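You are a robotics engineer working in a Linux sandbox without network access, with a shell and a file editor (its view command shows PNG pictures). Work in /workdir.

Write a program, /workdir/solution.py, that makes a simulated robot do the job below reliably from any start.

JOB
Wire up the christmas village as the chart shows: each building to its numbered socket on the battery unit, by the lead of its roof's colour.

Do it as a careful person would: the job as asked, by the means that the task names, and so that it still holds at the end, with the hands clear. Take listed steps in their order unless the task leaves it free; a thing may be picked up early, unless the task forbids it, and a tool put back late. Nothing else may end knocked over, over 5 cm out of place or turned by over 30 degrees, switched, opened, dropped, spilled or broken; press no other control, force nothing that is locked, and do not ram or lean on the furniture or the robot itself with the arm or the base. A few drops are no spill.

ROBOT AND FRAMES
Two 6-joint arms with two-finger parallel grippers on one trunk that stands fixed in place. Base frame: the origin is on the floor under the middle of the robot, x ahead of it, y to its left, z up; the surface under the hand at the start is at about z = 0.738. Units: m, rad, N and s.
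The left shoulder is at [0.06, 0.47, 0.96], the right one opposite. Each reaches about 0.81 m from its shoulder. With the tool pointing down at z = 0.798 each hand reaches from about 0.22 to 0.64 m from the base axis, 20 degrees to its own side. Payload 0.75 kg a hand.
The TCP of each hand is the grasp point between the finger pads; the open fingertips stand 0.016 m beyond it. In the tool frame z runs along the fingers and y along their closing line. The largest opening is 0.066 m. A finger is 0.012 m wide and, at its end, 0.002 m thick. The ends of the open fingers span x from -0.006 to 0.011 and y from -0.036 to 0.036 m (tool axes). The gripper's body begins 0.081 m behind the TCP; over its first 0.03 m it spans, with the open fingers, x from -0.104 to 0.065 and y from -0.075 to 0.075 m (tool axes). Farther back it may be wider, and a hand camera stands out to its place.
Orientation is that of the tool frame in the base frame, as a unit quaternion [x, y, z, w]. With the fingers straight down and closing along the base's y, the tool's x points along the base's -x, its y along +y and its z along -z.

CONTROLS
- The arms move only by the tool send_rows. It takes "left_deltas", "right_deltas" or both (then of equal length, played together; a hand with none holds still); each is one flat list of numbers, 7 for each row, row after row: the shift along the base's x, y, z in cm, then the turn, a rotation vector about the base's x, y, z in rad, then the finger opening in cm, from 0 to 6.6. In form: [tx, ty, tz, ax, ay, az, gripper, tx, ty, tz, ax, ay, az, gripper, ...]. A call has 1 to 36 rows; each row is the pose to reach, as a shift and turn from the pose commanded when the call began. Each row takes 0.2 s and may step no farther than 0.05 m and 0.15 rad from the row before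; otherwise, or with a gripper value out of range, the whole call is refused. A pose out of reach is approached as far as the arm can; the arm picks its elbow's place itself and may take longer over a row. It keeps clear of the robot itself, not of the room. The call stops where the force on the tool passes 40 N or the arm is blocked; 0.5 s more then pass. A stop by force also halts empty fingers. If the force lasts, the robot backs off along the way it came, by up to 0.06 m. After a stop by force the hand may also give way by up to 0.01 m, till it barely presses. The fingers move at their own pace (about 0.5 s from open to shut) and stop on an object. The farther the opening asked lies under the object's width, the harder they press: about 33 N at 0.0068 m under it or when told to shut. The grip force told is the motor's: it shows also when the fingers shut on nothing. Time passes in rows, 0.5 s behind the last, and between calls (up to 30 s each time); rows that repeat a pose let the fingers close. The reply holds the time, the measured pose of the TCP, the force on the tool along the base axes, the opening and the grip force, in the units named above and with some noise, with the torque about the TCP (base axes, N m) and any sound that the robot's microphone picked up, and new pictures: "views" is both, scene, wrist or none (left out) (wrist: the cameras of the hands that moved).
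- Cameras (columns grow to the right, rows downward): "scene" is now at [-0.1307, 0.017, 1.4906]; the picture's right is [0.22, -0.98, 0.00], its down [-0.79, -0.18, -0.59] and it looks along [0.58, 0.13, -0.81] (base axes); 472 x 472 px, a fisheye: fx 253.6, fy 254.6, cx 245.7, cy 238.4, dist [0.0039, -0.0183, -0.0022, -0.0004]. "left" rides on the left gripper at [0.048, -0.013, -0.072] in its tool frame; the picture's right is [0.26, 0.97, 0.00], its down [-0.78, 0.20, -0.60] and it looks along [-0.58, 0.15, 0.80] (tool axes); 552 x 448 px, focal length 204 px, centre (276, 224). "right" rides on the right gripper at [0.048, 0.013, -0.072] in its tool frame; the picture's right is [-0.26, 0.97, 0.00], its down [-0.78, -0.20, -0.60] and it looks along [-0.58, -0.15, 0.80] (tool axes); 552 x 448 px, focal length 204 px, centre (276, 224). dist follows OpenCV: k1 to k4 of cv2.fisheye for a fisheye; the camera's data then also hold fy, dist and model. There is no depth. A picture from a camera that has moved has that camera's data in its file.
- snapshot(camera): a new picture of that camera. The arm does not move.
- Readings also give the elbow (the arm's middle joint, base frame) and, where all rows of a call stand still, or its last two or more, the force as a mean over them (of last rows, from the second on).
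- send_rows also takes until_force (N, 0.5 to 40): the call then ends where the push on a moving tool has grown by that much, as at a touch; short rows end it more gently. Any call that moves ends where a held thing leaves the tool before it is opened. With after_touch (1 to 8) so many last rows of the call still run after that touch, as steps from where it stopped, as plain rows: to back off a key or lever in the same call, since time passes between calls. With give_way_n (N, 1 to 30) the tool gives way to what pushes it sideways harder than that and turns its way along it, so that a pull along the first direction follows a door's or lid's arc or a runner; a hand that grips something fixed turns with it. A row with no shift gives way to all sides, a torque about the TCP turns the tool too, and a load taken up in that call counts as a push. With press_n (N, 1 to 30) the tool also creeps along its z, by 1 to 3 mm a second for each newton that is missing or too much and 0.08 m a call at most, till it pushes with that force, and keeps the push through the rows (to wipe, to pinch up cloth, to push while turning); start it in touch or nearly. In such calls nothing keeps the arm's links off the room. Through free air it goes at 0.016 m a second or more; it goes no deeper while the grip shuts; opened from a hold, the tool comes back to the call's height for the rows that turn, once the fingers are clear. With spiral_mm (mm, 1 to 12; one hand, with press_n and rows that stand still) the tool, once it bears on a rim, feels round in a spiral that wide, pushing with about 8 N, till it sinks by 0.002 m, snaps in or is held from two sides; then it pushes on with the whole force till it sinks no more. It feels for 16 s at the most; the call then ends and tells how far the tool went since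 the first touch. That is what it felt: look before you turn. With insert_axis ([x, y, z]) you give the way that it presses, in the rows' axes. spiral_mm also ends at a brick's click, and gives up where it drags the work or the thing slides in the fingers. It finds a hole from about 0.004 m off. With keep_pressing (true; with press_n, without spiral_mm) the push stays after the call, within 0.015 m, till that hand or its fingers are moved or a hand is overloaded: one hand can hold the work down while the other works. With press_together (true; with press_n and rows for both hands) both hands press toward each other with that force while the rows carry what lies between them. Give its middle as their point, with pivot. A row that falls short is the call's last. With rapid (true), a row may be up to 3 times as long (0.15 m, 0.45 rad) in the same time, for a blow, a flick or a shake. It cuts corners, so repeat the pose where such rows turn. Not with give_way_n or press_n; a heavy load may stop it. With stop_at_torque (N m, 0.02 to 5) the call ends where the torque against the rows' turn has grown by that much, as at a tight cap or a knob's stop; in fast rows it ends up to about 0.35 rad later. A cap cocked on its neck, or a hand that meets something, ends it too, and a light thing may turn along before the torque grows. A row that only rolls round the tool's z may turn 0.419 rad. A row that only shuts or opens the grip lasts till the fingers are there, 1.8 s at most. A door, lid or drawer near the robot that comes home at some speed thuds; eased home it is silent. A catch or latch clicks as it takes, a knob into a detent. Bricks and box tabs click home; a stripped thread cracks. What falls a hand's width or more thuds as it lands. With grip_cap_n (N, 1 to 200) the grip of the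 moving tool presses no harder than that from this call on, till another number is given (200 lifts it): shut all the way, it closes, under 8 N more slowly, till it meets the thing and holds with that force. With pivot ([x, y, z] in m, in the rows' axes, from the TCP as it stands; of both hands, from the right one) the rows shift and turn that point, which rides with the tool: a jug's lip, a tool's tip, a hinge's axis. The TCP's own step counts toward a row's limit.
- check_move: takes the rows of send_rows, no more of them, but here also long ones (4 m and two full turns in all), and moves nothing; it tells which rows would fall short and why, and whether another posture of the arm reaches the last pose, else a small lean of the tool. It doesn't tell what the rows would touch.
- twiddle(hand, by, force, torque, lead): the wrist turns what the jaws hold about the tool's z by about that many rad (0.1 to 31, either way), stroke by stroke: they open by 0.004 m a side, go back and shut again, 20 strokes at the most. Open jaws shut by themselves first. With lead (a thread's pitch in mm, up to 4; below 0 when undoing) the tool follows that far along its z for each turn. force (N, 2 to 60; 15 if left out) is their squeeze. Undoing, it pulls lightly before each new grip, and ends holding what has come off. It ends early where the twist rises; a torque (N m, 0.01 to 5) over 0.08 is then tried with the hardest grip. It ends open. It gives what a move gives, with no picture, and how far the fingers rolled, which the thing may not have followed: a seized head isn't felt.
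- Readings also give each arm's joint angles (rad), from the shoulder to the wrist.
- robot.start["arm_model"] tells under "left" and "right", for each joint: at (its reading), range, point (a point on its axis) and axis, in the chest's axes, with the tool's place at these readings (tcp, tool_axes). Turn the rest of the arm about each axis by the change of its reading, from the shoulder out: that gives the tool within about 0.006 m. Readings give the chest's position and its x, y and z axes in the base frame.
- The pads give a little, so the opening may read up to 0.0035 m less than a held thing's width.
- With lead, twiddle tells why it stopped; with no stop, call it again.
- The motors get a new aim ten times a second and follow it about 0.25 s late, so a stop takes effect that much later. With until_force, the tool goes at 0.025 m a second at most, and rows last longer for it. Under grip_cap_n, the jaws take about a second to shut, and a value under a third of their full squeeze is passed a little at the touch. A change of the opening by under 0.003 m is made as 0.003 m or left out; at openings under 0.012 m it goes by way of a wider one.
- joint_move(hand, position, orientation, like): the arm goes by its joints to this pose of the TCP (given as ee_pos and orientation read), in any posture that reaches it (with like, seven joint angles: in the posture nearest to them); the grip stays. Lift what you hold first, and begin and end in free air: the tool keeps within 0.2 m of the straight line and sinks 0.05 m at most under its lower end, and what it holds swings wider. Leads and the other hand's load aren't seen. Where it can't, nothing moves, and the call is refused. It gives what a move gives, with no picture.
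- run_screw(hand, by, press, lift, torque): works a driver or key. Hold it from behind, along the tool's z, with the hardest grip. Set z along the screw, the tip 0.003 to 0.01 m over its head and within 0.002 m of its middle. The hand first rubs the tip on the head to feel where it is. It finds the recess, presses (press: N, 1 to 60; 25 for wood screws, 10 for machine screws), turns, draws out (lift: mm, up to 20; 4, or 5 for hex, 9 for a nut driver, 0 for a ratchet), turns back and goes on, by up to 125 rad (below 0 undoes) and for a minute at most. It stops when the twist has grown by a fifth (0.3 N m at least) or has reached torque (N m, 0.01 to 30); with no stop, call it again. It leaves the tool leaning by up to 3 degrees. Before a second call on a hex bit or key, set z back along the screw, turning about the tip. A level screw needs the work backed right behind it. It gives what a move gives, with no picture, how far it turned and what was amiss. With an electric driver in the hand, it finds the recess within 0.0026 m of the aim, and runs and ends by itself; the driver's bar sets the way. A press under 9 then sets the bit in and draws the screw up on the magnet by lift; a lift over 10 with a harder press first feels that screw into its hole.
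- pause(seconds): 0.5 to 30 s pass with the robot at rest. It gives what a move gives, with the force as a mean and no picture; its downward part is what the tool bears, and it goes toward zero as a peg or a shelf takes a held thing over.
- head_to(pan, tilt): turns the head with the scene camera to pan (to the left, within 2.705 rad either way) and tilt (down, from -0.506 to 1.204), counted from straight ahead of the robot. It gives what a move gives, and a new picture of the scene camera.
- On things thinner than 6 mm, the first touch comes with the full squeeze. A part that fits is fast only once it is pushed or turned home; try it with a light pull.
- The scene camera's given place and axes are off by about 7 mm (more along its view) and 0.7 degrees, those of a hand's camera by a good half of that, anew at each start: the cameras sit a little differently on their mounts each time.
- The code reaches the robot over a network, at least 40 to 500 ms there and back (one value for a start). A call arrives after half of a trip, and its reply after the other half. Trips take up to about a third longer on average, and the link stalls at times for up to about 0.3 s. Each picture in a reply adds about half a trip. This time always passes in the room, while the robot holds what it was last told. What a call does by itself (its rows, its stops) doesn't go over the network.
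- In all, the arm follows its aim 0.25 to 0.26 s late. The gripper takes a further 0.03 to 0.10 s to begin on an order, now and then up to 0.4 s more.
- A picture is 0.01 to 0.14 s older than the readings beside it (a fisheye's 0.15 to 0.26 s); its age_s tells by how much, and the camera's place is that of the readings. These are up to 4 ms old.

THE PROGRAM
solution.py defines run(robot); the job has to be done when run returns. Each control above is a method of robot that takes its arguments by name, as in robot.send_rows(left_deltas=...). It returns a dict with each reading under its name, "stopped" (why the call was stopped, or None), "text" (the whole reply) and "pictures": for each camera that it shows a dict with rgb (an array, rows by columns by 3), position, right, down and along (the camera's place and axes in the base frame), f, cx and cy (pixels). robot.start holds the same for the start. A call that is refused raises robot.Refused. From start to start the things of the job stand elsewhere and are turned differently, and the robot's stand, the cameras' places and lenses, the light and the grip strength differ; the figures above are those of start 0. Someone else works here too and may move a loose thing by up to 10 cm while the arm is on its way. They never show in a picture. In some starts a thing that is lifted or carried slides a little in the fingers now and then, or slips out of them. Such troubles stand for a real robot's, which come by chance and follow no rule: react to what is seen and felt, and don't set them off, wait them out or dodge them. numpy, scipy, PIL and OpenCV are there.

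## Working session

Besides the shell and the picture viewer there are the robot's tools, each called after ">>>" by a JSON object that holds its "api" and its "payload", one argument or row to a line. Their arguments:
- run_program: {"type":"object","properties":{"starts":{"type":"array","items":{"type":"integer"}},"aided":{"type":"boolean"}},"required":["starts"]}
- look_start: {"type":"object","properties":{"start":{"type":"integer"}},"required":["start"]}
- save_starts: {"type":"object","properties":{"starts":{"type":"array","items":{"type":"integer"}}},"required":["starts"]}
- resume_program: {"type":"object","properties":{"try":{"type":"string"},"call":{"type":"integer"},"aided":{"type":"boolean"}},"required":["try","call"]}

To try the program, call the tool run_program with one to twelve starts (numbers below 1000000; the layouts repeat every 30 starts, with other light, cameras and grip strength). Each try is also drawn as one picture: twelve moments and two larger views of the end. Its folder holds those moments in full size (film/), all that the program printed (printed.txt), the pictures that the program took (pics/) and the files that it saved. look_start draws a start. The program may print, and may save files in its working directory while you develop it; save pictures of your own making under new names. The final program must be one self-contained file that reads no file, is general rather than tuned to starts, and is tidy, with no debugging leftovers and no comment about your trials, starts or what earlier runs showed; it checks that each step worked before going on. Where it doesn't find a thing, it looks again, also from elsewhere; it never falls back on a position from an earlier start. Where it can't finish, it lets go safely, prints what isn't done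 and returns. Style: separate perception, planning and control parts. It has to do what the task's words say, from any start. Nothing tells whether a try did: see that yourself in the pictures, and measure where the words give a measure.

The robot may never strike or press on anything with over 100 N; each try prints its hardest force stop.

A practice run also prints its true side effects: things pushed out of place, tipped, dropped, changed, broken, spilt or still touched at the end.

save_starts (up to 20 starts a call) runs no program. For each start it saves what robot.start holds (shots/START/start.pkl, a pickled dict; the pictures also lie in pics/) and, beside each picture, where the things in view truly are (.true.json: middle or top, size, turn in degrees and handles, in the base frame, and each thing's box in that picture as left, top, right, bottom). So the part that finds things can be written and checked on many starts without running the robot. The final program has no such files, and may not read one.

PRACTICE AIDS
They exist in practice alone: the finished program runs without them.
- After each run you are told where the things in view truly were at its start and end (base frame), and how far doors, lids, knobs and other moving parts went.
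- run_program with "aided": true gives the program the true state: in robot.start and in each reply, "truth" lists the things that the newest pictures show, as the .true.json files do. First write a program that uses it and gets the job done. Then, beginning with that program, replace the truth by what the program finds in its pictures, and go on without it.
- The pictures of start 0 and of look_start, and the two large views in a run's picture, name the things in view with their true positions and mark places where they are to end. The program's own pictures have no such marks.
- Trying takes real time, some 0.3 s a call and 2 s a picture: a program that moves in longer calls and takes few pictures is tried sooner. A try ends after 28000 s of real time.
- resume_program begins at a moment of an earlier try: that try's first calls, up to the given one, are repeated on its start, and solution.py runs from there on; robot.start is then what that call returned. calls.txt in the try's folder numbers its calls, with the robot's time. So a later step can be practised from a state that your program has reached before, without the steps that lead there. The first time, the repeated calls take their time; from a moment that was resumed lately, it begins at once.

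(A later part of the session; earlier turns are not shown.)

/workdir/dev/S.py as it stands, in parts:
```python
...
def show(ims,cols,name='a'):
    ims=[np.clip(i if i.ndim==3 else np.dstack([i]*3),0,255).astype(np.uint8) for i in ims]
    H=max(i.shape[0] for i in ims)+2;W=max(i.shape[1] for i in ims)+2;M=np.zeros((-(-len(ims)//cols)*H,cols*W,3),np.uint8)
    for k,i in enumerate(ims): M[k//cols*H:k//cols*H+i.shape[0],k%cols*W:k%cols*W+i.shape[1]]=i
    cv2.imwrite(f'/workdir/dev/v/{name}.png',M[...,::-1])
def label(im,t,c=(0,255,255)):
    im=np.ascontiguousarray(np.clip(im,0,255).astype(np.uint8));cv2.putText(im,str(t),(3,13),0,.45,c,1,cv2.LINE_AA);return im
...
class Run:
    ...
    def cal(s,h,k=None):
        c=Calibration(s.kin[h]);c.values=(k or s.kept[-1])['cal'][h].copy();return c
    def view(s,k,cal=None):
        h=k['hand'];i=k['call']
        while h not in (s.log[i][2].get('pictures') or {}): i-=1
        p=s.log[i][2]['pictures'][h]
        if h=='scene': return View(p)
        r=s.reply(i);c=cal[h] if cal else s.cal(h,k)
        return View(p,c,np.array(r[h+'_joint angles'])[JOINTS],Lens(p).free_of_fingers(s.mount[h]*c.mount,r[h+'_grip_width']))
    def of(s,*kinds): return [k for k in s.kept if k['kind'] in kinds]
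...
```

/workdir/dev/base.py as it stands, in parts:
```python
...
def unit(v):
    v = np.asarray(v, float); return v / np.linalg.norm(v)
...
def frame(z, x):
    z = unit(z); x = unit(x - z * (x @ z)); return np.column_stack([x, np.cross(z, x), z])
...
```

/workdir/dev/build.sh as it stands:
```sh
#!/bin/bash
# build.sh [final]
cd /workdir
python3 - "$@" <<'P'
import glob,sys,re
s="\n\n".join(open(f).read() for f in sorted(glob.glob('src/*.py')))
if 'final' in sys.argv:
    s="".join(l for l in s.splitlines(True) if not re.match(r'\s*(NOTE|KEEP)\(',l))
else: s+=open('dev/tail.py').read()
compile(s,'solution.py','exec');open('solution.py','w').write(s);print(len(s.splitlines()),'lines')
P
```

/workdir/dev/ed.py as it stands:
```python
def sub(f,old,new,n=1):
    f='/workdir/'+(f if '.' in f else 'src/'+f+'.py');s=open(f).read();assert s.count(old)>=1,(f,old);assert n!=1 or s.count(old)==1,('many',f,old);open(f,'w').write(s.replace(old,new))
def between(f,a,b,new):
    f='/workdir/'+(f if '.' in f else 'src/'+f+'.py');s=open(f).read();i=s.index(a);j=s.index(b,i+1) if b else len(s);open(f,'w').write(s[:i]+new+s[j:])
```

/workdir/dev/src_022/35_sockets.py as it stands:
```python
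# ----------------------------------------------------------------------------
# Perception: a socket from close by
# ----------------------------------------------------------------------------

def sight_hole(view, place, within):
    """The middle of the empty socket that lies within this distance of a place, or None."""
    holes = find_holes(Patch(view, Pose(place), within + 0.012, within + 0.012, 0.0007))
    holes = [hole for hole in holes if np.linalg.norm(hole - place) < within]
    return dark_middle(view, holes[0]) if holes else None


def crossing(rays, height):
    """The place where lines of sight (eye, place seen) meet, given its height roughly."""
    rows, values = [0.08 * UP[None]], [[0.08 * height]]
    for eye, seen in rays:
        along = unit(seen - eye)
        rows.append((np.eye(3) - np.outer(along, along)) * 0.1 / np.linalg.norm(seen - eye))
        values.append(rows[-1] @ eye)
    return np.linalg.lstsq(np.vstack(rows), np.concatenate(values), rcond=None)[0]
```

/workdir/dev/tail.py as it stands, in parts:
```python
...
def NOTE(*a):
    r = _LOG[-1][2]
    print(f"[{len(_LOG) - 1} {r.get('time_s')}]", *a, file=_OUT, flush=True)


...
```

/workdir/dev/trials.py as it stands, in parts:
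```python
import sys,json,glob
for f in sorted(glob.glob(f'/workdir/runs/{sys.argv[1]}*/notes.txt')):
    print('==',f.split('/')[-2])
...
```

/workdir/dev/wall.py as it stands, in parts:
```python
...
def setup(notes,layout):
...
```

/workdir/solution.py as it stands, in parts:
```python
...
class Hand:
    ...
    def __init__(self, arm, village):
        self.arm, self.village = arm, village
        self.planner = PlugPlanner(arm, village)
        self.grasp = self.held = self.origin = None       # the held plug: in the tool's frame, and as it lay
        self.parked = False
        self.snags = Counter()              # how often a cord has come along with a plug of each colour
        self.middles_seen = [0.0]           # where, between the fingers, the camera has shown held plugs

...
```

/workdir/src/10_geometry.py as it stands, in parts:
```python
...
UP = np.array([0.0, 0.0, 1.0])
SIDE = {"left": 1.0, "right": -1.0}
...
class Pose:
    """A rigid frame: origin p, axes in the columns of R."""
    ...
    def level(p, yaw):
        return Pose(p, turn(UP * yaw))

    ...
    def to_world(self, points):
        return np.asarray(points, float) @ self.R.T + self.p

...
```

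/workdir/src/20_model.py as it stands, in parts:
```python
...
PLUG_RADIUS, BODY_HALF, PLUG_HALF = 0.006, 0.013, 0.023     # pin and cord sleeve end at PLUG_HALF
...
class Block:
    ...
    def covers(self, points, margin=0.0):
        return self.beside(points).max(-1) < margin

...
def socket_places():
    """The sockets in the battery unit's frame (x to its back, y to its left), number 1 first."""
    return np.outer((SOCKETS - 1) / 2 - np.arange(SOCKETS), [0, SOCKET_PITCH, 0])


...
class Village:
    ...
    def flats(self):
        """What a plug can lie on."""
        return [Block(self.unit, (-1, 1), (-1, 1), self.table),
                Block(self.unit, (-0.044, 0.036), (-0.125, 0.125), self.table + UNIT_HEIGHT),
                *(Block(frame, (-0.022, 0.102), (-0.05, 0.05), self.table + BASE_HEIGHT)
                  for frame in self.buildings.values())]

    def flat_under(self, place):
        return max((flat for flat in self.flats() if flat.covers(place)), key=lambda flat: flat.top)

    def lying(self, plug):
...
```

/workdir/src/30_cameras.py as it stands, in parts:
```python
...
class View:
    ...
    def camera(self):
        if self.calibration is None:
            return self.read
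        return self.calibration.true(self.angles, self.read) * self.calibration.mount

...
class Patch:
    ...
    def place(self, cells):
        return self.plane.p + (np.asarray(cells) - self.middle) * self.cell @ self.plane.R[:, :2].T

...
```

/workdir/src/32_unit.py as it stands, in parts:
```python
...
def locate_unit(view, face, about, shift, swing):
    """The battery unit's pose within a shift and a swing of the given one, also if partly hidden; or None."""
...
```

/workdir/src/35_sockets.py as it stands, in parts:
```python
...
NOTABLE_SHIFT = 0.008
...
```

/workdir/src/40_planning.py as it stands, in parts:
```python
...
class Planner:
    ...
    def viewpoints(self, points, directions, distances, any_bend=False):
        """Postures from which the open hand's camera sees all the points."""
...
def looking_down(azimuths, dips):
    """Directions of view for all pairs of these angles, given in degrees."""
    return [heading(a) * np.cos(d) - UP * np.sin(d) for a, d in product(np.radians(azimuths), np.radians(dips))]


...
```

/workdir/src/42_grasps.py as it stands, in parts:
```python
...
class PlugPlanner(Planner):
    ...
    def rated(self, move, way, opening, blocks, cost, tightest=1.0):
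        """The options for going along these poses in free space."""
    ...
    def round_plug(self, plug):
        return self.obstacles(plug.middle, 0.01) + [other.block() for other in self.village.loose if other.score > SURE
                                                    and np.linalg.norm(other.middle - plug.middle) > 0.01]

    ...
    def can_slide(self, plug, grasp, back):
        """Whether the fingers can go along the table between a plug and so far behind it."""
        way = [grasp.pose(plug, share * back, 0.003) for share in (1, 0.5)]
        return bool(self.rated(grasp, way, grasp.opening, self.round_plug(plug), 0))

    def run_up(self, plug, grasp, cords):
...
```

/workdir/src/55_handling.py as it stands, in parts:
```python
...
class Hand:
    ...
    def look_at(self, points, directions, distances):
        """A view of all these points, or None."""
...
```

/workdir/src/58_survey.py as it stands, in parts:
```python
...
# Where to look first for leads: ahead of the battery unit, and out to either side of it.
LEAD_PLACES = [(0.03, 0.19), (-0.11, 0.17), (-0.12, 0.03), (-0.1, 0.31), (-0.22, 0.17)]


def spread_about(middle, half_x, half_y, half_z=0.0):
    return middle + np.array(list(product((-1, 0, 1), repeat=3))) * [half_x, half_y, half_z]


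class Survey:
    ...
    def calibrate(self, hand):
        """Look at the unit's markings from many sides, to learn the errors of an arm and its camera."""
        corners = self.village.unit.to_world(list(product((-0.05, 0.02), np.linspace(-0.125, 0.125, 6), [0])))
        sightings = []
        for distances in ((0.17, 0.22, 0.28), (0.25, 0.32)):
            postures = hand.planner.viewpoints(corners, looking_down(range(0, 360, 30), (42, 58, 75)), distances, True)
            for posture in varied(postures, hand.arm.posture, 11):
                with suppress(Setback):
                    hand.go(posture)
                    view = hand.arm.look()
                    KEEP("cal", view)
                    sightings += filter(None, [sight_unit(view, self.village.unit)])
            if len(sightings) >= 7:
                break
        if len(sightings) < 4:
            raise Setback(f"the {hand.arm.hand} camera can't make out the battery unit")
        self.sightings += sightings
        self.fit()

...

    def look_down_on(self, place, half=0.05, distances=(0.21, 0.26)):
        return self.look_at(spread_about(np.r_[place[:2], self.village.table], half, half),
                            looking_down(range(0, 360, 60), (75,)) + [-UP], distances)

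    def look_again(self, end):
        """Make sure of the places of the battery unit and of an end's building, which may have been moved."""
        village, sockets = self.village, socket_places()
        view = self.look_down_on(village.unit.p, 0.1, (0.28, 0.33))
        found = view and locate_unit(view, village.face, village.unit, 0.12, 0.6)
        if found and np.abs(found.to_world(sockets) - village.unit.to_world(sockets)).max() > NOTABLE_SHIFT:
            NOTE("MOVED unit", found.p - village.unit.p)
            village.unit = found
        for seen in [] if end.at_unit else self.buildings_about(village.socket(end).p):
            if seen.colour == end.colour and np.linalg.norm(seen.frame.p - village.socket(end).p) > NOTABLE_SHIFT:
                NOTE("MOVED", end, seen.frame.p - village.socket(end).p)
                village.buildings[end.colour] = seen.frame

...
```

View /workdir/dev/v/a.png

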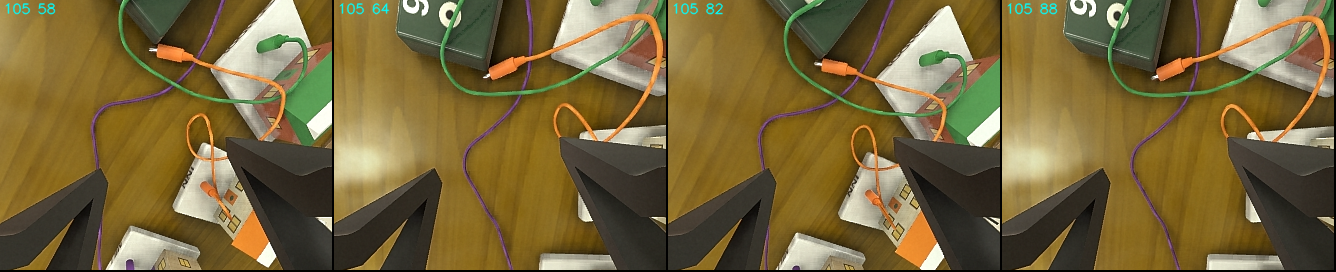

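```bash
cd /workdir/dev; grep -n "NOTABLE_SHIFT\|flat_under\|\.lying(" ../src/*.py | cut -c8-150; sed -n '/^def follow_socket/,/^$/p' ../src/35_sockets.py; sed -n '/def look_again/,/found = /p' ../src/58_survey.py; python - <<'P'
from S import *
for name in ('054_start105','052_start105','052_start194'):
    R=Run(name);ks=R.of('inspect')
    for k in ks:
        v=k['village'];cal={x:R.cal(x,k) for x in SIDE}
        snaps=[i for i in range(k['call']) if R.log[i][0]=='snapshot'];out=[]
        for i in snaps[-5:-2]:
            h=R.log[i][1]['camera']
            if h=='scene': continue
            f=locate_unit(R.view(dict(k,call=i,hand=h),cal),v.face,v.unit,0.12,0.6)
            out.append((i,f and np.round((f.to_world(socket_places())-v.unit.to_world(socket_places()))[[0,5],:2]*1e3,1).tolist()))
        print(name,k['call'],out)
P
```

```text
20_model.py:144:    def flat_under(self, place):
20_model.py:149:        height = self.flat_under(plug.middle).top + PLUG_RADIUS
35_sockets.py:5:NOTABLE_SHIFT = 0.008
35_sockets.py:49:        if found and np.linalg.norm((found * village.unit.inverse() * was).p - was.p) > NOTABLE_SHIFT:
35_sockets.py:53:        if found is not None and np.linalg.norm(found - was.p) > NOTABLE_SHIFT:
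42_grasps.py:106:        top = self.village.flat_under(place).top
55_handling.py:58:        if self.village.lying(plug):
55_handling.py:202:            if follow_socket(view, self.village, end) < 2 * NOTABLE_SHIFT:
58_survey.py:125:        if found and np.abs(found.to_world(sockets) - village.unit.to_world(sockets)).max() > NOTABLE_SHIFT:
58_survey.py:129:            if seen.colour == end.colour and np.linalg.norm(seen.frame.p - village.socket(end).p) > NOTABLE_SHIFT:
58_survey.py:198:            return self.village.lying(found) or found
60_job.py:60:                lies = self.village.lying(plug)
def follow_socket(view, village, end):
    """Update the village if the view shows that a socket has been moved; tells how far it has."""
    was = village.socket(end)
    if end.at_unit:
        found = locate_unit(view, village.face, village.unit, 0.06, 0.3)
        if found and np.linalg.norm((found * village.unit.inverse() * was).p - was.p) > NOTABLE_SHIFT:
            village.unit = found
    else:
        found = sight_hole(view, was.p, 0.045, 0.85)
        if found is not None and np.linalg.norm(found - was.p) > NOTABLE_SHIFT:
            village.buildings[end.colour] = Pose(found, was.R)
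    return np.linalg.norm(village.socket(end).p - was.p)

    def look_again(self, end):
        """Make sure of the places of the battery unit and of an end's building, which may have been moved."""
        village, sockets = self.village, socket_places()
        view = self.look_down_on(village.unit.p, 0.1, (0.28, 0.33))
        found = view and locate_unit(view, village.face, village.unit, 0.12, 0.6)
054_start105 25 [(12, [[-4.1, 0.2], [1.1, -0.1]])]
054_start105 28 [(12, [[-4.1, 0.2], [1.1, -0.1]])]
054_start105 31 [(12, [[-4.1, 0.2], [1.1, -0.1]]), (22, [[0.0, 0.0], [0.0, 0.0]])]
054_start105 61 [(35, [[1.5, -0.1], [1.5, -0.1]]), (37, [[1.4, -1.6], [1.4, -1.6]]), (48, [[2.9, -1.7], [2.9, -1.7]])]
054_start105 64 [(37, [[1.4, -1.6], [1.4, -1.6]]), (48, [[2.9, -1.7], [2.9, -1.7]])]
054_start105 67 [(48, [[2.9, -1.7], [2.9, -1.7]]), (58, None)]
054_start105 85 [(61, [[0.8, 3.2], [-14.7, 5.0]]), (64, [[0.8, 3.2], [-14.7, 5.0]]), (67, [[-3.3, 3.6], [-13.7, 4.7]])]
054_start105 88 [(64, [[0.8, 3.2], [-14.7, 5.0]]), (67, [[-3.3, 3.6], [-13.7, 4.7]])]
054_start105 91 [(67, [[-3.3, 3.6], [-13.7, 4.7]]), (82, [[0.8, 3.2], [-14.7, 5.0]])]
054_start105 109 [(85, [[0.8, 3.2], [-14.7, 5.0]]), (88, [[0.8, 3.2], [-14.7, 5.0]]), (91, [[-3.3, 3.6], [-13.7, 4.7]])]
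054_start105 112 [(88, [[0.8, 3.2], [-14.7, 5.0]]), (91, [[-3.3, 3.6], [-13.7, 4.7]])]
054_start105 115 [(91, [[-3.3, 3.6], [-13.7, 4.7]]), (106, [[0.8, 3.2], [-14.7, 5.0]])]
054_start105 133 [(109, [[0.8, 3.2], [-14.7, 5.0]]), (112, [[-3.3, 3.6], [-13.7, 4.7]]), (115, [[-3.3, 3.6], [-13.7, 4.7]])]
054_start105 136 [(112, [[-3.3, 3.6], [-13.7, 4.7]]), (115, [[-3.3, 3.6], [-13.7, 4.7]])]
054_start105 139 [(115, [[-3.3, 3.6], [-13.7, 4.7]]), (130, [[6.5, 2.4], [-14.2, 5.1]])]
052_start105 361 [(347, None), (352, [[0.0, 0.0], [0.0, 0.0]])]
052_start105 364 [(352, [[0.0, 0.0], [0.0, 0.0]]), (355, [[0.0, 0.0], [0.0, 0.0]])]
052_start105 367 [(352, [[0.0, 0.0], [0.0, 0.0]]), (355, [[0.0, 0.0], [0.0, 0.0]]), (358, [[-0.1, -1.5], [-0.1, -1.5]])]
052_start105 385 [(361, [[0.0, 0.0], [0.0, 0.0]]), (364, [[0.0, 0.0], [0.0, 0.0]]), (367, [[0.0, 0.0], [0.0, 0.0]])]
052_start105 388 [(364, [[0.0, 0.0], [0.0, 0.0]]), (367, [[0.0, 0.0], [0.0, 0.0]])]
052_start105 391 [(367, [[0.0, 0.0], [0.0, 0.0]]), (382, [[0.0, 0.0], [0.0, 0.0]])]
052_start105 422 [(391, [[0.0, 0.0], [0.0, 0.0]]), (400, [[0.0, 0.0], [0.0, 0.0]]), (402, [[0.0, 0.0], [0.0, 0.0]])]
052_start105 425 [(400, [[0.0, 0.0], [0.0, 0.0]]), (402, [[0.0, 0.0], [0.0, 0.0]])]
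052_start105 428 [(402, [[0.0, 0.0], [0.0, 0.0]]), (419, [[0.0, 0.0], [0.0, 0.0]])]
052_start105 761 [(732, [[1.5, -0.1], [1.5, -0.1]]), (734, [[0.0, 0.0], [0.0, 0.0]]), (751, [[0.0, 0.0], [0.0, 0.0]])]
052_start105 764 [(734, [[0.0, 0.0], [0.0, 0.0]]), (751, [[0.0, 0.0], [0.0, 0.0]])]
052_start105 767 [(751, [[0.0, 0.0], [0.0, 0.0]]), (758, [[0.0, 0.0], [0.0, 0.0]])]
052_start105 798 [(771, [[-0.1, -1.5], [-0.1, -1.5]]), (773, None), (785, [[3.9, -1.9], [-1.3, -1.4]])]
052_start105 801 [(773, None), (785, [[3.9, -1.9], [-1.3, -1.4]])]
052_start105 804 [(785, [[3.9, -1.9], [-1.3, -1.4]]), (795, [[-0.1, -1.5], [-0.1, -1.5]])]
052_start105 834 [(808, [[-0.1, -1.5], [-0.1, -1.5]]), (810, [[0.0, 0.0], [0.0, 0.0]]), (821, [[3.9, -1.9], [-1.3, -1.4]])]
052_start105 837 [(810, [[0.0, 0.0], [0.0, 0.0]]), (821, [[3.9, -1.9], [-1.3, -1.4]])]
052_start105 840 [(821, [[3.9, -1.9], [-1.3, -1.4]]), (831, [[-0.1, -1.5], [-0.1, -1.5]])]
052_start194 589 [(573, None), (576, None)]
052_start194 592 [(573, None), (576, None)]
052_start194 595 [(576, None), (586, [[0.0, 0.0], [0.0, 0.0]])]
```

```bash
cd /workdir/dev; grep -n '"scene"' ../src/*.py | cut -c1-170; sed -n '/def viewpoints/,/^def effort/p' ../src/40_planning.py | head -22; python - <<'P'
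from wall import *
out=[]
for f in sorted(glob.glob('/workdir/runs/04[17]*/notes.txt')):
    n=int(f.split('start')[1].split('/')[0]);P,v=setup(f,n%30)
    old=[len(p.viewpoints(spread_about(np.r_[v.unit.p[:2],v.table],.1,.1),looking_down(range(0,360,60),(75,))+[-UP],(.28,.33))) for p in P.values()]
    c=v.unit.to_world(list(product((-0.05,0.02),np.linspace(-0.125,0.125,6),[0])))
    new=[len(p.viewpoints(c,looking_down(range(0,360,30),(58,75)),(.25,.31))) for p in P.values()]
    bl=min(sum(len(p.viewpoints(spread_about(b.p+[0.01,0,0.03],0.07,0.15,0.03),looking_down((-30,-15,0,15,30),(50,60)),(0.28,0.33))) for p in P.values()) for b in v.buildings.values())
    out.append(f"{n}:{old}{new}{bl}")
print(*out)
P
```

```text
../src/58_survey.py:67:            view = View(self.robot.snapshot(camera="scene")["pictures"]["scene"])
../src/58_survey.py:68:            KEEP("scene", view)
../src/60_job.py:26:        KEEP("scene", View(self.survey.robot.snapshot(camera="scene")["pictures"]["scene"]))
../src/60_job.py:47:            KEEP("scene", View(self.survey.robot.snapshot(camera="scene")["pictures"]["scene"]))
    def viewpoints(self, points, directions, distances, any_bend=False):
        """Postures from which the open hand's camera sees all the points."""
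        target, blocks, mount = np.mean(points, 0), self.village.blocks(), self.arm.mount
        free, aimed = self.arm.free_pixels(WIDE_OPEN), frame_from(GAZE, np.array([1.0, 0, 0])).T
        found = []
        for direction, distance, spin in product(directions, distances, np.radians(np.arange(0, 360, 30))):
            axes = frame_from(direction, heading(0.1)) @ turn(UP * spin) @ aimed
            camera = Pose(target - direction * distance, axes)
            tool = camera * mount.inverse()
            pixels = self.arm.lens.pixels(camera.to_local(points)).astype(int)
            if tool.R[2, 2] > -0.15 or (pixels < 8).any() or (pixels >= self.arm.lens.size - 8).any():
                continue
            if free[pixels[:, 1], pixels[:, 0]].all() and self.in_front(tool):
                found += [q for q in self.postures(tool, any_bend) if self.clearance(q, WIDE_OPEN, blocks) > 0.02]
        return found

    def in_front(self, tool):
        """Whether the hand and wrist keep well away from the robot's own trunk and shoulder."""
        ends = np.array([tool.p, tool.p - tool.R[:, 2] * WRIST_TO_TCP]) - self.kinematics.shoulder
        return ends[:, 0].min() > 0.08 and np.linalg.norm(ends[:, :2], axis=1).min() > 0.2


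106:[0, 0][29, 48]4 113:[0, 0][42, 47]4 114:[0, 0][13, 63]3 116:[0, 0][39, 28]4 119:[0, 0][45, 23]4 90:[0, 0][55, 26]4 91:[0, 0][22, 65]3 93:[0, 0][36, 61]4 94:[0, 0][23, 56]4 95:[0, 0][35, 38]3 96:[0, 0][45, 41]3 98:[0, 0][40, 53]4 100:[0, 0][58, 25]4 101:[0, 0][57, 36]4 102:[0, 0][39, 29]4 103:[0, 0][56, 17]3 104:[0, 0][62, 20]3 105:[0, 0][15, 60]3 107:[0, 0][31, 55]4 109:[0, 0][35, 46]4 110:[0, 0][32, 47]3 122:[0, 0][48, 22]4 127:[0, 0][30, 38]3 99:[0, 0][36, 40]3
```

```bash
cd /workdir/dev; sed -n '/^def find_plugs/,/^$/p' ../src/34_plugs.py | head -14; python - <<'P'
from ed import *
sub('20_model','''        return max((flat for flat in self.flats() if flat.covers(place)), key=lambda flat: flat.top)
''','''        table, *raised = self.flats()
        return max((flat for flat in raised if flat.covers(place) and flat.top < place[2] + PLUG_RADIUS),
                   key=lambda flat: flat.top, default=table)
''')
sub('58_survey','''        corners = self.village.unit.to_world(list(product((-0.05, 0.02), np.linspace(-0.125, 0.125, 6), [0])))
        sightings = []
''','''        corners, sightings = self.village.unit.to_world(UNIT_MARKINGS), []
''')
sub('58_survey','''(-0.22, 0.17)]
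''','''(-0.22, 0.17)]
UNIT_MARKINGS = np.array(list(product((-0.05, 0.02), np.linspace(-0.125, 0.125, 6), [0])))     # their outline
''')
sub('58_survey','''        view = self.look_down_on(village.unit.p, 0.1, (0.28, 0.33))
''','''        view = self.look_at(village.unit.to_world(UNIT_MARKINGS), looking_down(range(0, 360, 30), (58, 75)),
                            (0.25, 0.31))
''')
sub('58_survey','''    def look_down_on(self, place, half=0.05, distances=(0.21, 0.26)):
        return self.look_at(spread_about(np.r_[place[:2], self.village.table], half, half),
                            looking_down(range(0, 360, 60), (75,)) + [-UP], distances)
''','''    def look_down_on(self, place):
        return self.look_at(spread_about(np.r_[place[:2], self.village.table], 0.05, 0.05),
                            looking_down(range(0, 360, 60), (75,)) + [-UP], (0.21, 0.26))
''')
sub('42_grasps','''        return bool(self.rated(grasp, way, grasp.opening, self.round_plug(plug), 0))
''','''        return not grasp.aside and bool(self.rated(grasp, way, grasp.opening, self.round_plug(plug), 0))
''')
P
grep -n "look_down_on" ../src/*.py | cut -c1-120; python - <<'P'
from S import *
R=Run('052_start194');k=R.of('inspect')[-1];v=k['village'];cal={x:R.cal(x,k) for x in SIDE};E=[];none=0
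for i,(n,kw,r) in enumerate(R.log):
    if n=='snapshot' and kw['camera']!='scene' and i>120:
        view=R.view(dict(k,call=i,hand=kw['camera']),cal)
        if np.linalg.norm(view.camera.p-v.unit.p)<.17: continue
        f=locate_unit(view,v.face,v.unit*Pose.level(np.array([.01,.03,0]),.1),0.12,0.6)
        if f: E.append(round(1e3*np.abs(f.to_world(socket_places())-v.unit.to_world(socket_places())).max()))
        else: none+=1
print(none,E)
P
```

```text
def find_plugs(view, village):
    """The loose plugs under a hand's camera."""
    below = np.r_[view.camera.p[:2], village.table + PLUG_RADIUS]
    radius = view.camera.p[2] - below[2]
    found = []
    for blob in find_blobs(Patch(view, Pose(below), radius, radius, 0.0015), view.white):
        place = resting_place(view, blob, village) if in_plain_sight(view, blob) else None
        if place is not None:
            found.append(likeliest_plug([view], [place]))
    return [plug for plug in found if plug.score > FAINT
            and plug is max((other for other in found if np.linalg.norm(other.middle - plug.middle) < 0.011),
                            key=lambda other: other.score)]

../src/58_survey.py:116:    def look_down_on(self, place):
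../src/58_survey.py:167:        view = self.look_down_on(place)
49 [1, 1, 2, 2, 2, 3, 3, 3, 1, 3, 1, 6, 5, 1, 1, 1, 2, 1, 1, 42, 4, 1, 2, 2, 1, 1, 1, 1, 1, 1, 1, 1, 6, 3, 4, 2, 1, 1, 1, 1, 1, 1, 1]
```

```bash
cd /workdir/dev; python - <<'P'
from ed import *
s=open('/workdir/src/58_survey.py').read()
a=s.index('    def look_again');b=s.index('        for seen in [] if end.at_unit')
s=s[:a]+'''    def unit_about(self, frame):
        view = self.look_at(frame.to_world(UNIT_MARKINGS), looking_down(range(0, 360, 30), (58, 75)), (0.25, 0.31))
        NOTE("UNIT", view and (f := locate_unit(view, self.village.face, frame, 0.12, 0.6)) and np.round((f.to_world(socket_places()) - frame.to_world(socket_places()))[[0, 5], :2] * 1e3).tolist())
        return view and locate_unit(view, self.village.face, frame, 0.12, 0.6)

    def look_again(self, end):
        """Make sure of the places of the battery unit and of an end's building, which may have been moved."""
        village, sockets = self.village, socket_places()
        found = self.unit_about(village.unit)
        if found and np.abs(found.to_world(sockets) - village.unit.to_world(sockets)).max() > NOTABLE_SHIFT:
            village.unit = self.unit_about(found) or village.unit
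'''+s[b:]
open('/workdir/src/58_survey.py','w').write(s)
P
./build.sh
```

```text
2334 lines
```

>>> {"api": "run_program", "payload": {
  "starts": [105,103,194,154]
}}

```text
start 105: the program ran to its end; ended at 1489 s after 935 calls; force stops 0; side effects: none; picture: runs/055_start105/film.png
truly, at the start (base frame, m): red lead middle [0.388, 0.23, 0.75]; red plug middle [0.343, 0.077, 0.752], turned 172.0 degrees; red plug middle [0.38, 0.071, 0.752], turned 177.0 degrees; blue lead middle [0.426, 0.218, 0.748]; blue plug middle [0.426, 0.075, 0.752], turned -179.0 degrees; blue plug middle [0.463, 0.079, 0.752], turned -173.0 degrees; yellow lead middle [0.523, 0.261, 0.748]; yellow plug middle [0.499, 0.119, 0.752], turned 178.0 degrees; yellow plug middle [0.536, 0.118, 0.752], turned 178.0 degrees; green lead middle [0.313, -0.431, 0.748]; green plug middle [0.34, -0.289, 0.752], turned -18.0 degrees; green plug middle [0.375, -0.3, 0.752], turned -18.0 degrees; orange lead middle [0.403, -0.302, 0.75]; orange plug middle [0.337, -0.178, 0.752], turned 23.0 degrees; orange plug middle [0.372, -0.163, 0.752], turned 23.0 degrees; purple lead middle [0.454, -0.454, 0.748]
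truly, at the end (base frame, m): red lead middle [0.521, 0.107, 0.798]; red plug middle [0.473, -0.096, 0.796], turned 61.0 degrees; red plug middle [0.629, 0.247, 0.778], turned 116.0 degrees; blue lead middle [0.538, 0.112, 0.792]; blue plug middle [0.479, -0.016, 0.796], turned 60.0 degrees; blue plug middle [0.623, 0.113, 0.778], turned 84.0 degrees; yellow lead middle [0.508, -0.045, 0.798]; yellow plug middle [0.466, -0.175, 0.796], turned -45.0 degrees; yellow plug middle [0.602, -0.012, 0.778], turned 51.0 degrees; green lead middle [0.453, -0.187, 0.786]; green plug middle [0.476, -0.056, 0.796], turned 98.0 degrees; green plug middle [0.538, -0.206, 0.779], turned 98.0 degrees; orange lead middle [0.55, -0.29, 0.799]; orange plug middle [0.463, -0.215, 0.796], turned -69.0 degrees; purple lead middle [0.5, -0.34, 0.776]; purple plug middle [0.469, -0.136, 0.796], turned 91.0 degrees
12 of 12 plugs are home in their sockets.

start 103: the program ran to its end; ended at 1462 s after 845 calls; force stops 0; side effects: none; picture: runs/055_start103/film.png
truly, at the start (base frame, m): red lead middle [0.355, 0.493, 0.748]; red plug middle [0.348, 0.333, 0.751], turned -176.0 degrees; red plug middle [0.385, 0.339, 0.751], turned -174.0 degrees; blue lead middle [0.376, 0.398, 0.748]; blue plug middle [0.373, 0.254, 0.751], turned -174.0 degrees; blue plug middle [0.411, 0.258, 0.752], turned -174.0 degrees; yellow lead middle [0.473, 0.428, 0.748]; yellow plug middle [0.478, 0.283, 0.751], turned -171.0 degrees; yellow plug middle [0.514, 0.289, 0.751], turned -171.0 degrees; green lead middle [0.36, -0.228, 0.748]; green plug middle [0.356, -0.084, 0.751], turned -6.0 degrees; green plug middle [0.393, -0.088, 0.751], turned -6.0 degrees; orange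 lead middle [0.41, -0.086, 0.748]; orange plug middle [0.335, 0.036, 0.751], turned -10.0 degrees; orange plug middle [0.372, 0.03, 0.751], turned -10.0 degrees; purple lead middle [0.546, -0.25, 0.748]
truly, at the end (base frame, m): red lead middle [0.51, 0.353, 0.787]; red plug middle [0.498, 0.157, 0.796], turned 94.0 degrees; blue lead middle [0.532, 0.377, 0.784]; blue plug middle [0.49, 0.237, 0.795], turned 86.0 degrees; blue plug middle [0.584, 0.321, 0.777], turned 106.0 degrees; yellow lead middle [0.574, 0.197, 0.8]; yellow plug middle [0.628, 0.196, 0.777], turned 87.0 degrees; green lead middle [0.523, 0.076, 0.812]; green plug middle [0.494, 0.197, 0.796], turned -23.0 degrees; green plug middle [0.612, 0.065, 0.777], turned -14.0 degrees; orange lead middle [0.565, -0.09, 0.791]; orange plug middle [0.62, -0.106, 0.778], turned 89.0 degrees; purple lead middle [0.541, -0.106, 0.783]; purple plug middle [0.625, -0.277, 0.777], turned 60.0 degrees
12 of 12 plugs are home in their sockets.

start 194: the program ran to its end; ended at 1296 s after 780 calls; force stops 0; side effects: none; picture: runs/055_start194/film.png
truly, at the start (base frame, m): red lead middle [0.217, 0.283, 0.707]; red plug middle [0.296, 0.158, 0.742], turned -138.0 degrees; red plug middle [0.324, 0.183, 0.742], turned -136.0 degrees; blue lead middle [0.41, 0.427, 0.739]; blue plug middle [0.401, 0.282, 0.742], turned -176.0 degrees; blue plug middle [0.439, 0.288, 0.742], turned -170.0 degrees; yellow lead middle [0.46, 0.423, 0.739]; yellow plug middle [0.475, 0.28, 0.742], turned -175.0 degrees; yellow plug middle [0.51, 0.288, 0.742], turned -165.0 degrees; green lead middle [0.294, -0.154, 0.738]; green plug middle [0.294, -0.01, 0.742], turned -7.0 degrees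; green plug middle [0.331, -0.015, 0.742], turned -7.0 degrees; orange lead middle [0.483, -0.27, 0.739]; orange plug middle [0.422, -0.143, 0.742], turned 15.0 degrees; orange plug middle [0.456, -0.126, 0.742], turned 15.0 degrees; purple lead middle [0.512, -0.256, 0.739]
truly, at the end (base frame, m): red lead middle [0.516, 0.298, 0.78]; red plug middle [0.457, 0.105, 0.787], turned 110.0 degrees; red plug middle [0.593, 0.437, 0.768], turned 35.0 degrees; blue lead middle [0.543, 0.262, 0.778]; blue plug middle [0.431, 0.18, 0.787], turned 97.0 degrees; blue plug middle [0.582, 0.3, 0.768], turned 106.0 degrees; yellow lead middle [0.526, 0.176, 0.777]; yellow plug middle [0.483, 0.029, 0.786], turned 63.0 degrees; yellow plug middle [0.595, 0.182, 0.768], turned 83.0 degrees; green lead middle [0.526, 0.017, 0.811]; green plug middle [0.444, 0.142, 0.786], turned 165.0 degrees; green plug middle [0.605, 0.052, 0.768], turned 41.0 degrees; orange lead middle [0.549, -0.138, 0.782]; orange plug middle [0.496, -0.009, 0.786], turned 129.0 degrees; orange plug middle [0.596, -0.111, 0.768], turned 68.0 degrees; purple lead middle [0.526, -0.131, 0.77]
12 of 12 plugs are home in their sockets.

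start 154: the program ran to its end; ended at 1310 s after 710 calls; force stops 0; side effects: none; picture: runs/055_start154/film.png
truly, at the start (base frame, m): red lead middle [0.335, 0.267, 0.74]; red plug middle [0.283, 0.116, 0.744], turned 168.0 degrees; red plug middle [0.32, 0.11, 0.744], turned 168.0 degrees; blue lead middle [0.402, 0.3, 0.74]; blue plug middle [0.375, 0.164, 0.744], turned 162.0 degrees; blue plug middle [0.412, 0.154, 0.744], turned 179.0 degrees; yellow lead middle [0.497, 0.283, 0.74]; yellow plug middle [0.46, 0.153, 0.744], turned 154.0 degrees; yellow plug middle [0.493, 0.137, 0.744], turned 154.0 degrees; green lead middle [0.268, -0.336, 0.74]; green plug middle [0.256, -0.192, 0.744], turned -3.0 degrees; green plug middle [0.294, -0.194, 0.744], turned -3.0 degrees; orange lead middle [0.399, -0.401, 0.74]; orange plug middle [0.351, -0.266, 0.744], turned 10.0 degrees; orange plug middle [0.386, -0.259, 0.744], turned 4.0 degrees; purple lead middle [0.371, -0.418, 0.741]
truly, at the end (base frame, m): red lead middle [0.489, 0.141, 0.784]; red plug middle [0.432, -0.064, 0.787], turned 91.0 degrees; red plug middle [0.58, 0.263, 0.77], turned 121.0 degrees; blue lead middle [0.513, 0.149, 0.79]; blue plug middle [0.422, 0.015, 0.787], turned 70.0 degrees; blue plug middle [0.563, 0.132, 0.769], turned 89.0 degrees; yellow lead middle [0.463, -0.02, 0.81]; yellow plug middle [0.443, -0.144, 0.787], turned 90.0 degrees; yellow plug middle [0.543, -0.022, 0.77], turned 60.0 degrees; green lead middle [0.468, -0.174, 0.805]; green plug middle [0.427, -0.025, 0.787], turned 111.0 degrees; orange lead middle [0.481, -0.318, 0.782]; orange plug middle [0.449, -0.183, 0.787], turned 127.0 degrees; purple lead middle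 [0.455, -0.321, 0.769]; purple plug middle [0.438, -0.104, 0.787], turned 108.0 degrees; purple plug middle [0.525, -0.453, 0.769], turned 126.0 degrees
12 of 12 plugs are home in their sockets.
```

```bash
cd /workdir; cp dev/final_049.py solution.py; cat > dev/story.py <<'P'
"""story.py RUNGLOB: picks, lays, setbacks of the leads that had a setback or lay"""
import glob,re,sys,numpy as np
for f in sorted(glob.glob(f'/workdir/runs/{sys.argv[1]}*/notes.txt')):
    out=[];cur=None
    for l in open(f):
        n=l[1:].split()[0] if l[0]=='[' else ''
        m=re.search(r"(PICK|LAY) (\w)\w+ Plug\(colour='(\w+)', middle=array\(\[(.*?)\]\), axis=array\(\[(.*?)\]\)",l)
        if m:
            cur=m.group(3);p=np.array(m.group(4).split(','),float);a=np.array(m.group(5).split(','),float)
            out.append((cur,f"{n}{m.group(1)[0]}{m.group(2)}({p[0]*100:.0f},{p[1]*100:.0f},{np.degrees(np.arctan2(a[1],a[0])):.0f})"))
        elif 'SETBACK' in l: cur=l.split('SETBACK ')[1].split()[0];out.append((cur,'SNAG' if 'come along' in l else 'X:'+' '.join(l.split()[-3:])))
        elif 'SHOVEL' in l: out.append((cur,'sh'))
        elif 'INSERT' in l: out.append((cur,n+'IN'))
        elif ' UNIT ' in l: out.append((cur,'U'+l.split('UNIT ')[1].strip().replace('.0','').replace(' ','')))
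    for c in dict.fromkeys(k for k,o in out if o[:2] in('SN','X:')): print(f.split('/')[-2],c,*[o for k,o in out if k==c])
P
python dev/story.py 055
```

```text
055_start103 red 619Pl(41,31,-108) sh 639Ll(46,39,-98) SNAG U[[-1,-0],[-1,-0]] 671Pl(46,39,-97) sh 688IN X:the hand back 706Ll(50,39,-102) U[[24,45],[-11,38]] U[[0,0],[0,0]] 738Pl(51,37,-125) sh 757IN 787Pl(36,33,-119) 800IN
055_start105 orange 302Pr(39,-16,109) 315IN X:out of reach U[[0,0],[0,0]] 385Pr(50,-25,-140) 396Lr(55,-29,-117) SNAG U[[0,0],[0,0]] 425Pr(55,-30,-118) 436Lr(45,-27,-115) SNAG 754Pr(45,-28,-115) 769Lr(41,-27,-119) SNAG U[[0,0],[0,0]] 800Pr(42,-28,-113) X:the measured one U[[0,0],[0,0]] 832Pr(42,-27,-123) 847Lr(37,-27,-74) 870Pr(38,-27,-92) 886IN
```

```bash
cd /workdir/dev; python - <<'P'
from S import *
ims=[]
for name,calls in (('055_start103',(623,639,675,688,690,693,696,700)),('055_start105',(396,419,436,754,769,800))):
    log=pickle.load(open(f'/workdir/runs/{name}/log.pkl','rb'))[0];done=set()
    for c in calls:
        while not log[c][2].get('pictures') or 'scene' in log[c][2]['pictures']: c-=1
        if c in done: continue
        done.add(c);p=list(log[c][2]['pictures'].values())[0];im=cv2.resize(p['rgb'][:340,66:486],(336,272),interpolation=cv2.INTER_AREA)
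        ims.append(label(im[::-1,::-1] if p['down'][2]>.5 else im,f'{name[-3:]} {c}'))
show(ims,5)
P
sed -n '/^\[68[4-9] /p;/^\[69[0-9] /p' ../runs/055_start103/notes.txt | cut -c1-100
```

```text
[685 1200.6]   shut 0.0108 32.8 [-2.   0.4  3.5]
[686 1202.9]   glide [ 8.8 34.   4.5] [ -2.6 -16.3   0.5] [-1.64, -6.89, 2.73] 
[687 1204.8]   glide [ 1.6 11.4 46.5] [-1.1 -5.6 -0.6] [2.99, -2.62, -1.55] 
[688 None]   held [ 2.2 -0.4 10.8] 47.5 0.36
[688 None] INSERT red lead at the building [0.6108 0.4459 0.7623] 24 0.5735939230082893
[690 1212.4]  go left 5 [ 15.  25. 111. -84.  28. 112.]
[691 None]   held [ 3.7 -0.4 12.1] 47.5 0.31
[691 None]   hole [3.6 0.9 0. ] [614.4 446.8 762.3]
[692 1214.6]   glide [ 41.3  18.7 -13. ] [ -3.4 -23.1  -2.7] [-5.93, -5.09, 0.71] 
[693 None]   held [ 1.5 -0.5 10.1] 47.5 0.42
[693 None]   hole [-0.9  0.3  0. ] [611.5 445.4 764.4]
[694 1216.8]   glide [  0.5  21.8 -31.1] [ -1.9 -19.   -1.7] [-4.52, -4.73, 2.01] 
[695 None]   held [ 2.  -0.6 10.6] 47.5 0.37
[695 None]   hole [0.3 0.  0. ] [611.4 445.2 764.6]
[696 1220.2]   glide [ 0.5 18.3 -2.5] [ -2.7 -18.1  -2.8] [-3.06, -4.56, 1.68] 
[697 1223.2]   glide [ 2.7 18.1  0.3] [ -0.7 -18.9   1.2] [-4.19, -4.35, 1.82] 
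[698 1226.3]   glide [ 0.7 18.9 -2.7] [ -0.9 -19.2  -0.5] [-3.61, -4.87, 1.86] 
[699 1229.4]   glide [ 0.9 19.2  0.5] [ -0.5 -18.8  -1.9] [-5.06, -4.81, 1.95] 
```

View /workdir/dev/v/a.png

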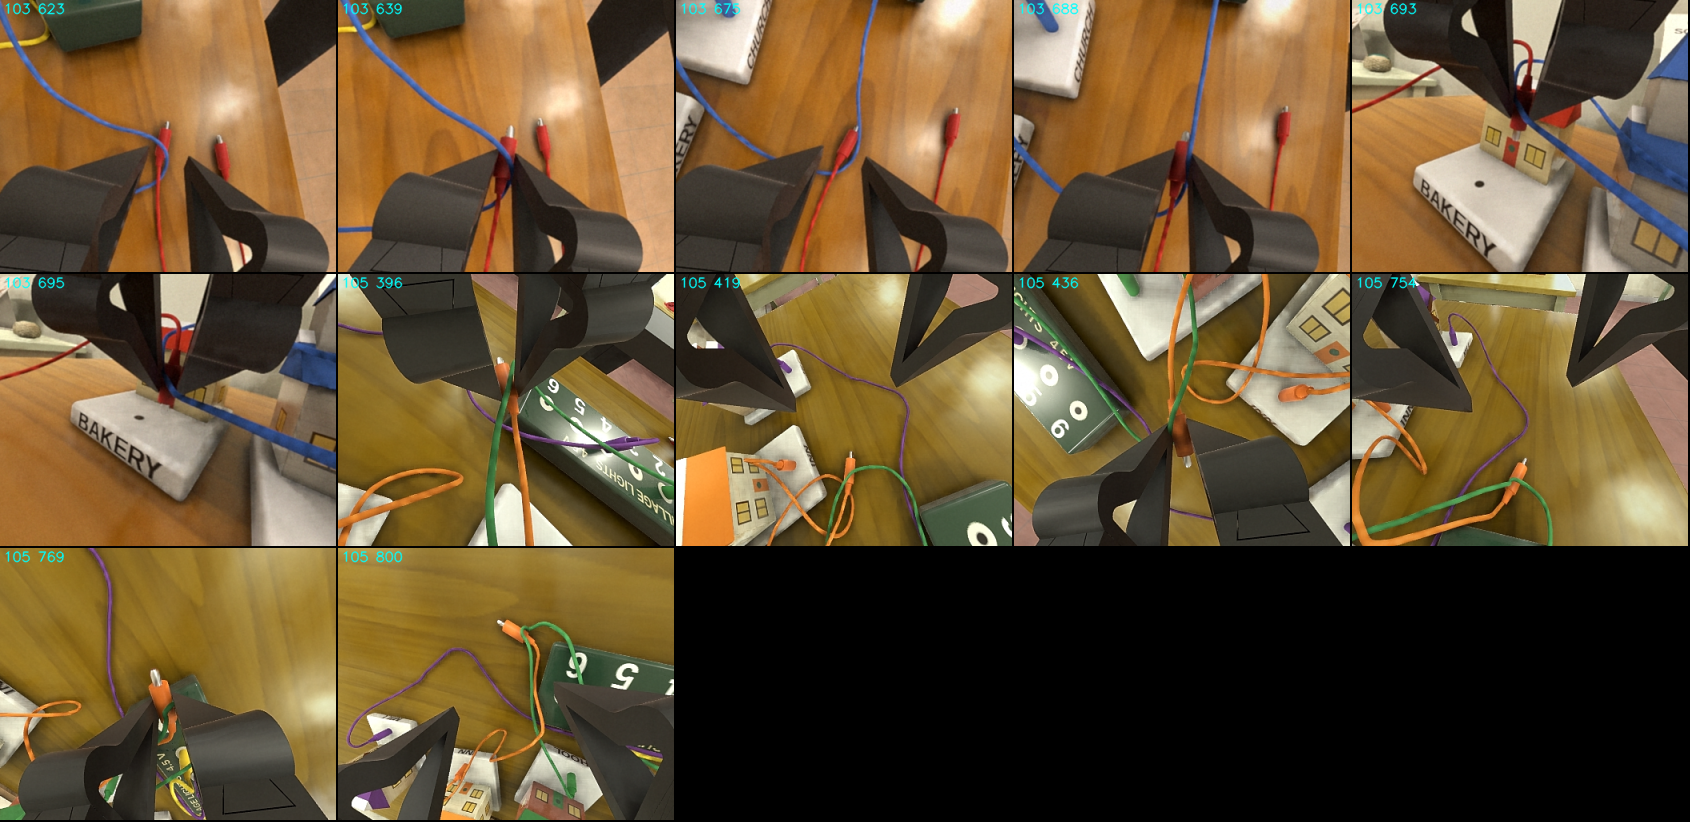

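```bash
cd /workdir/dev; python - <<'P'
import glob,re,numpy as np
D={'lift':[],'close':[]}
for f in sorted(glob.glob('/workdir/runs/0[345]*/notes.txt')):
    mode=None
    for l in open(f):
        if ' shut ' in l: mode='lift'
        elif 'INSERT' in l: mode='close';n=0
        elif any(w in l for w in('SETBACK','ENTER',' LAY ','PICK')): mode=None
        elif mode and ' glide ' in l:
            g=re.findall(r'\[([^\]]*)\]',l);d=np.array(g[1].split(),float);e=np.array(g[2].split(),float)
            if mode=='close':
                n+=1
                if n>2: continue
            D[mode].append((round(float(np.hypot(*e[:2])),1),f.split('/')[-2].replace('_start','/'),g[0].split()[0]))
for k,v in D.items(): print(k,len(v),np.percentile([x[0] for x in v],[50,90,99]),sorted(v)[::-1][:9])
P
```

```text
lift 735 [1.4   2.6   4.264] [(16.5, '055/103', '686'), (15.5, '047/103', '713'), (13.0, '047/103', '710'), (5.7, '055/103', '687'), (5.4, '047/103', '664'), (5.1, '047/104', '706'), (4.5, '041/114', '329'), (4.4, '041/114', '180'), (4.0, '041/119', '555')]
close 1112 [1.  2.  3.3] [(23.3, '055/103', '692'), (19.1, '055/103', '694'), (4.1, '041/91', '660'), (4.0, '055/103', '450'), (3.9, '032/82', '510'), (3.8, '032/84', '1107'), (3.8, '032/84', '1006'), (3.6, '047/103', '448'), (3.4, '037/84', '1068')]
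```

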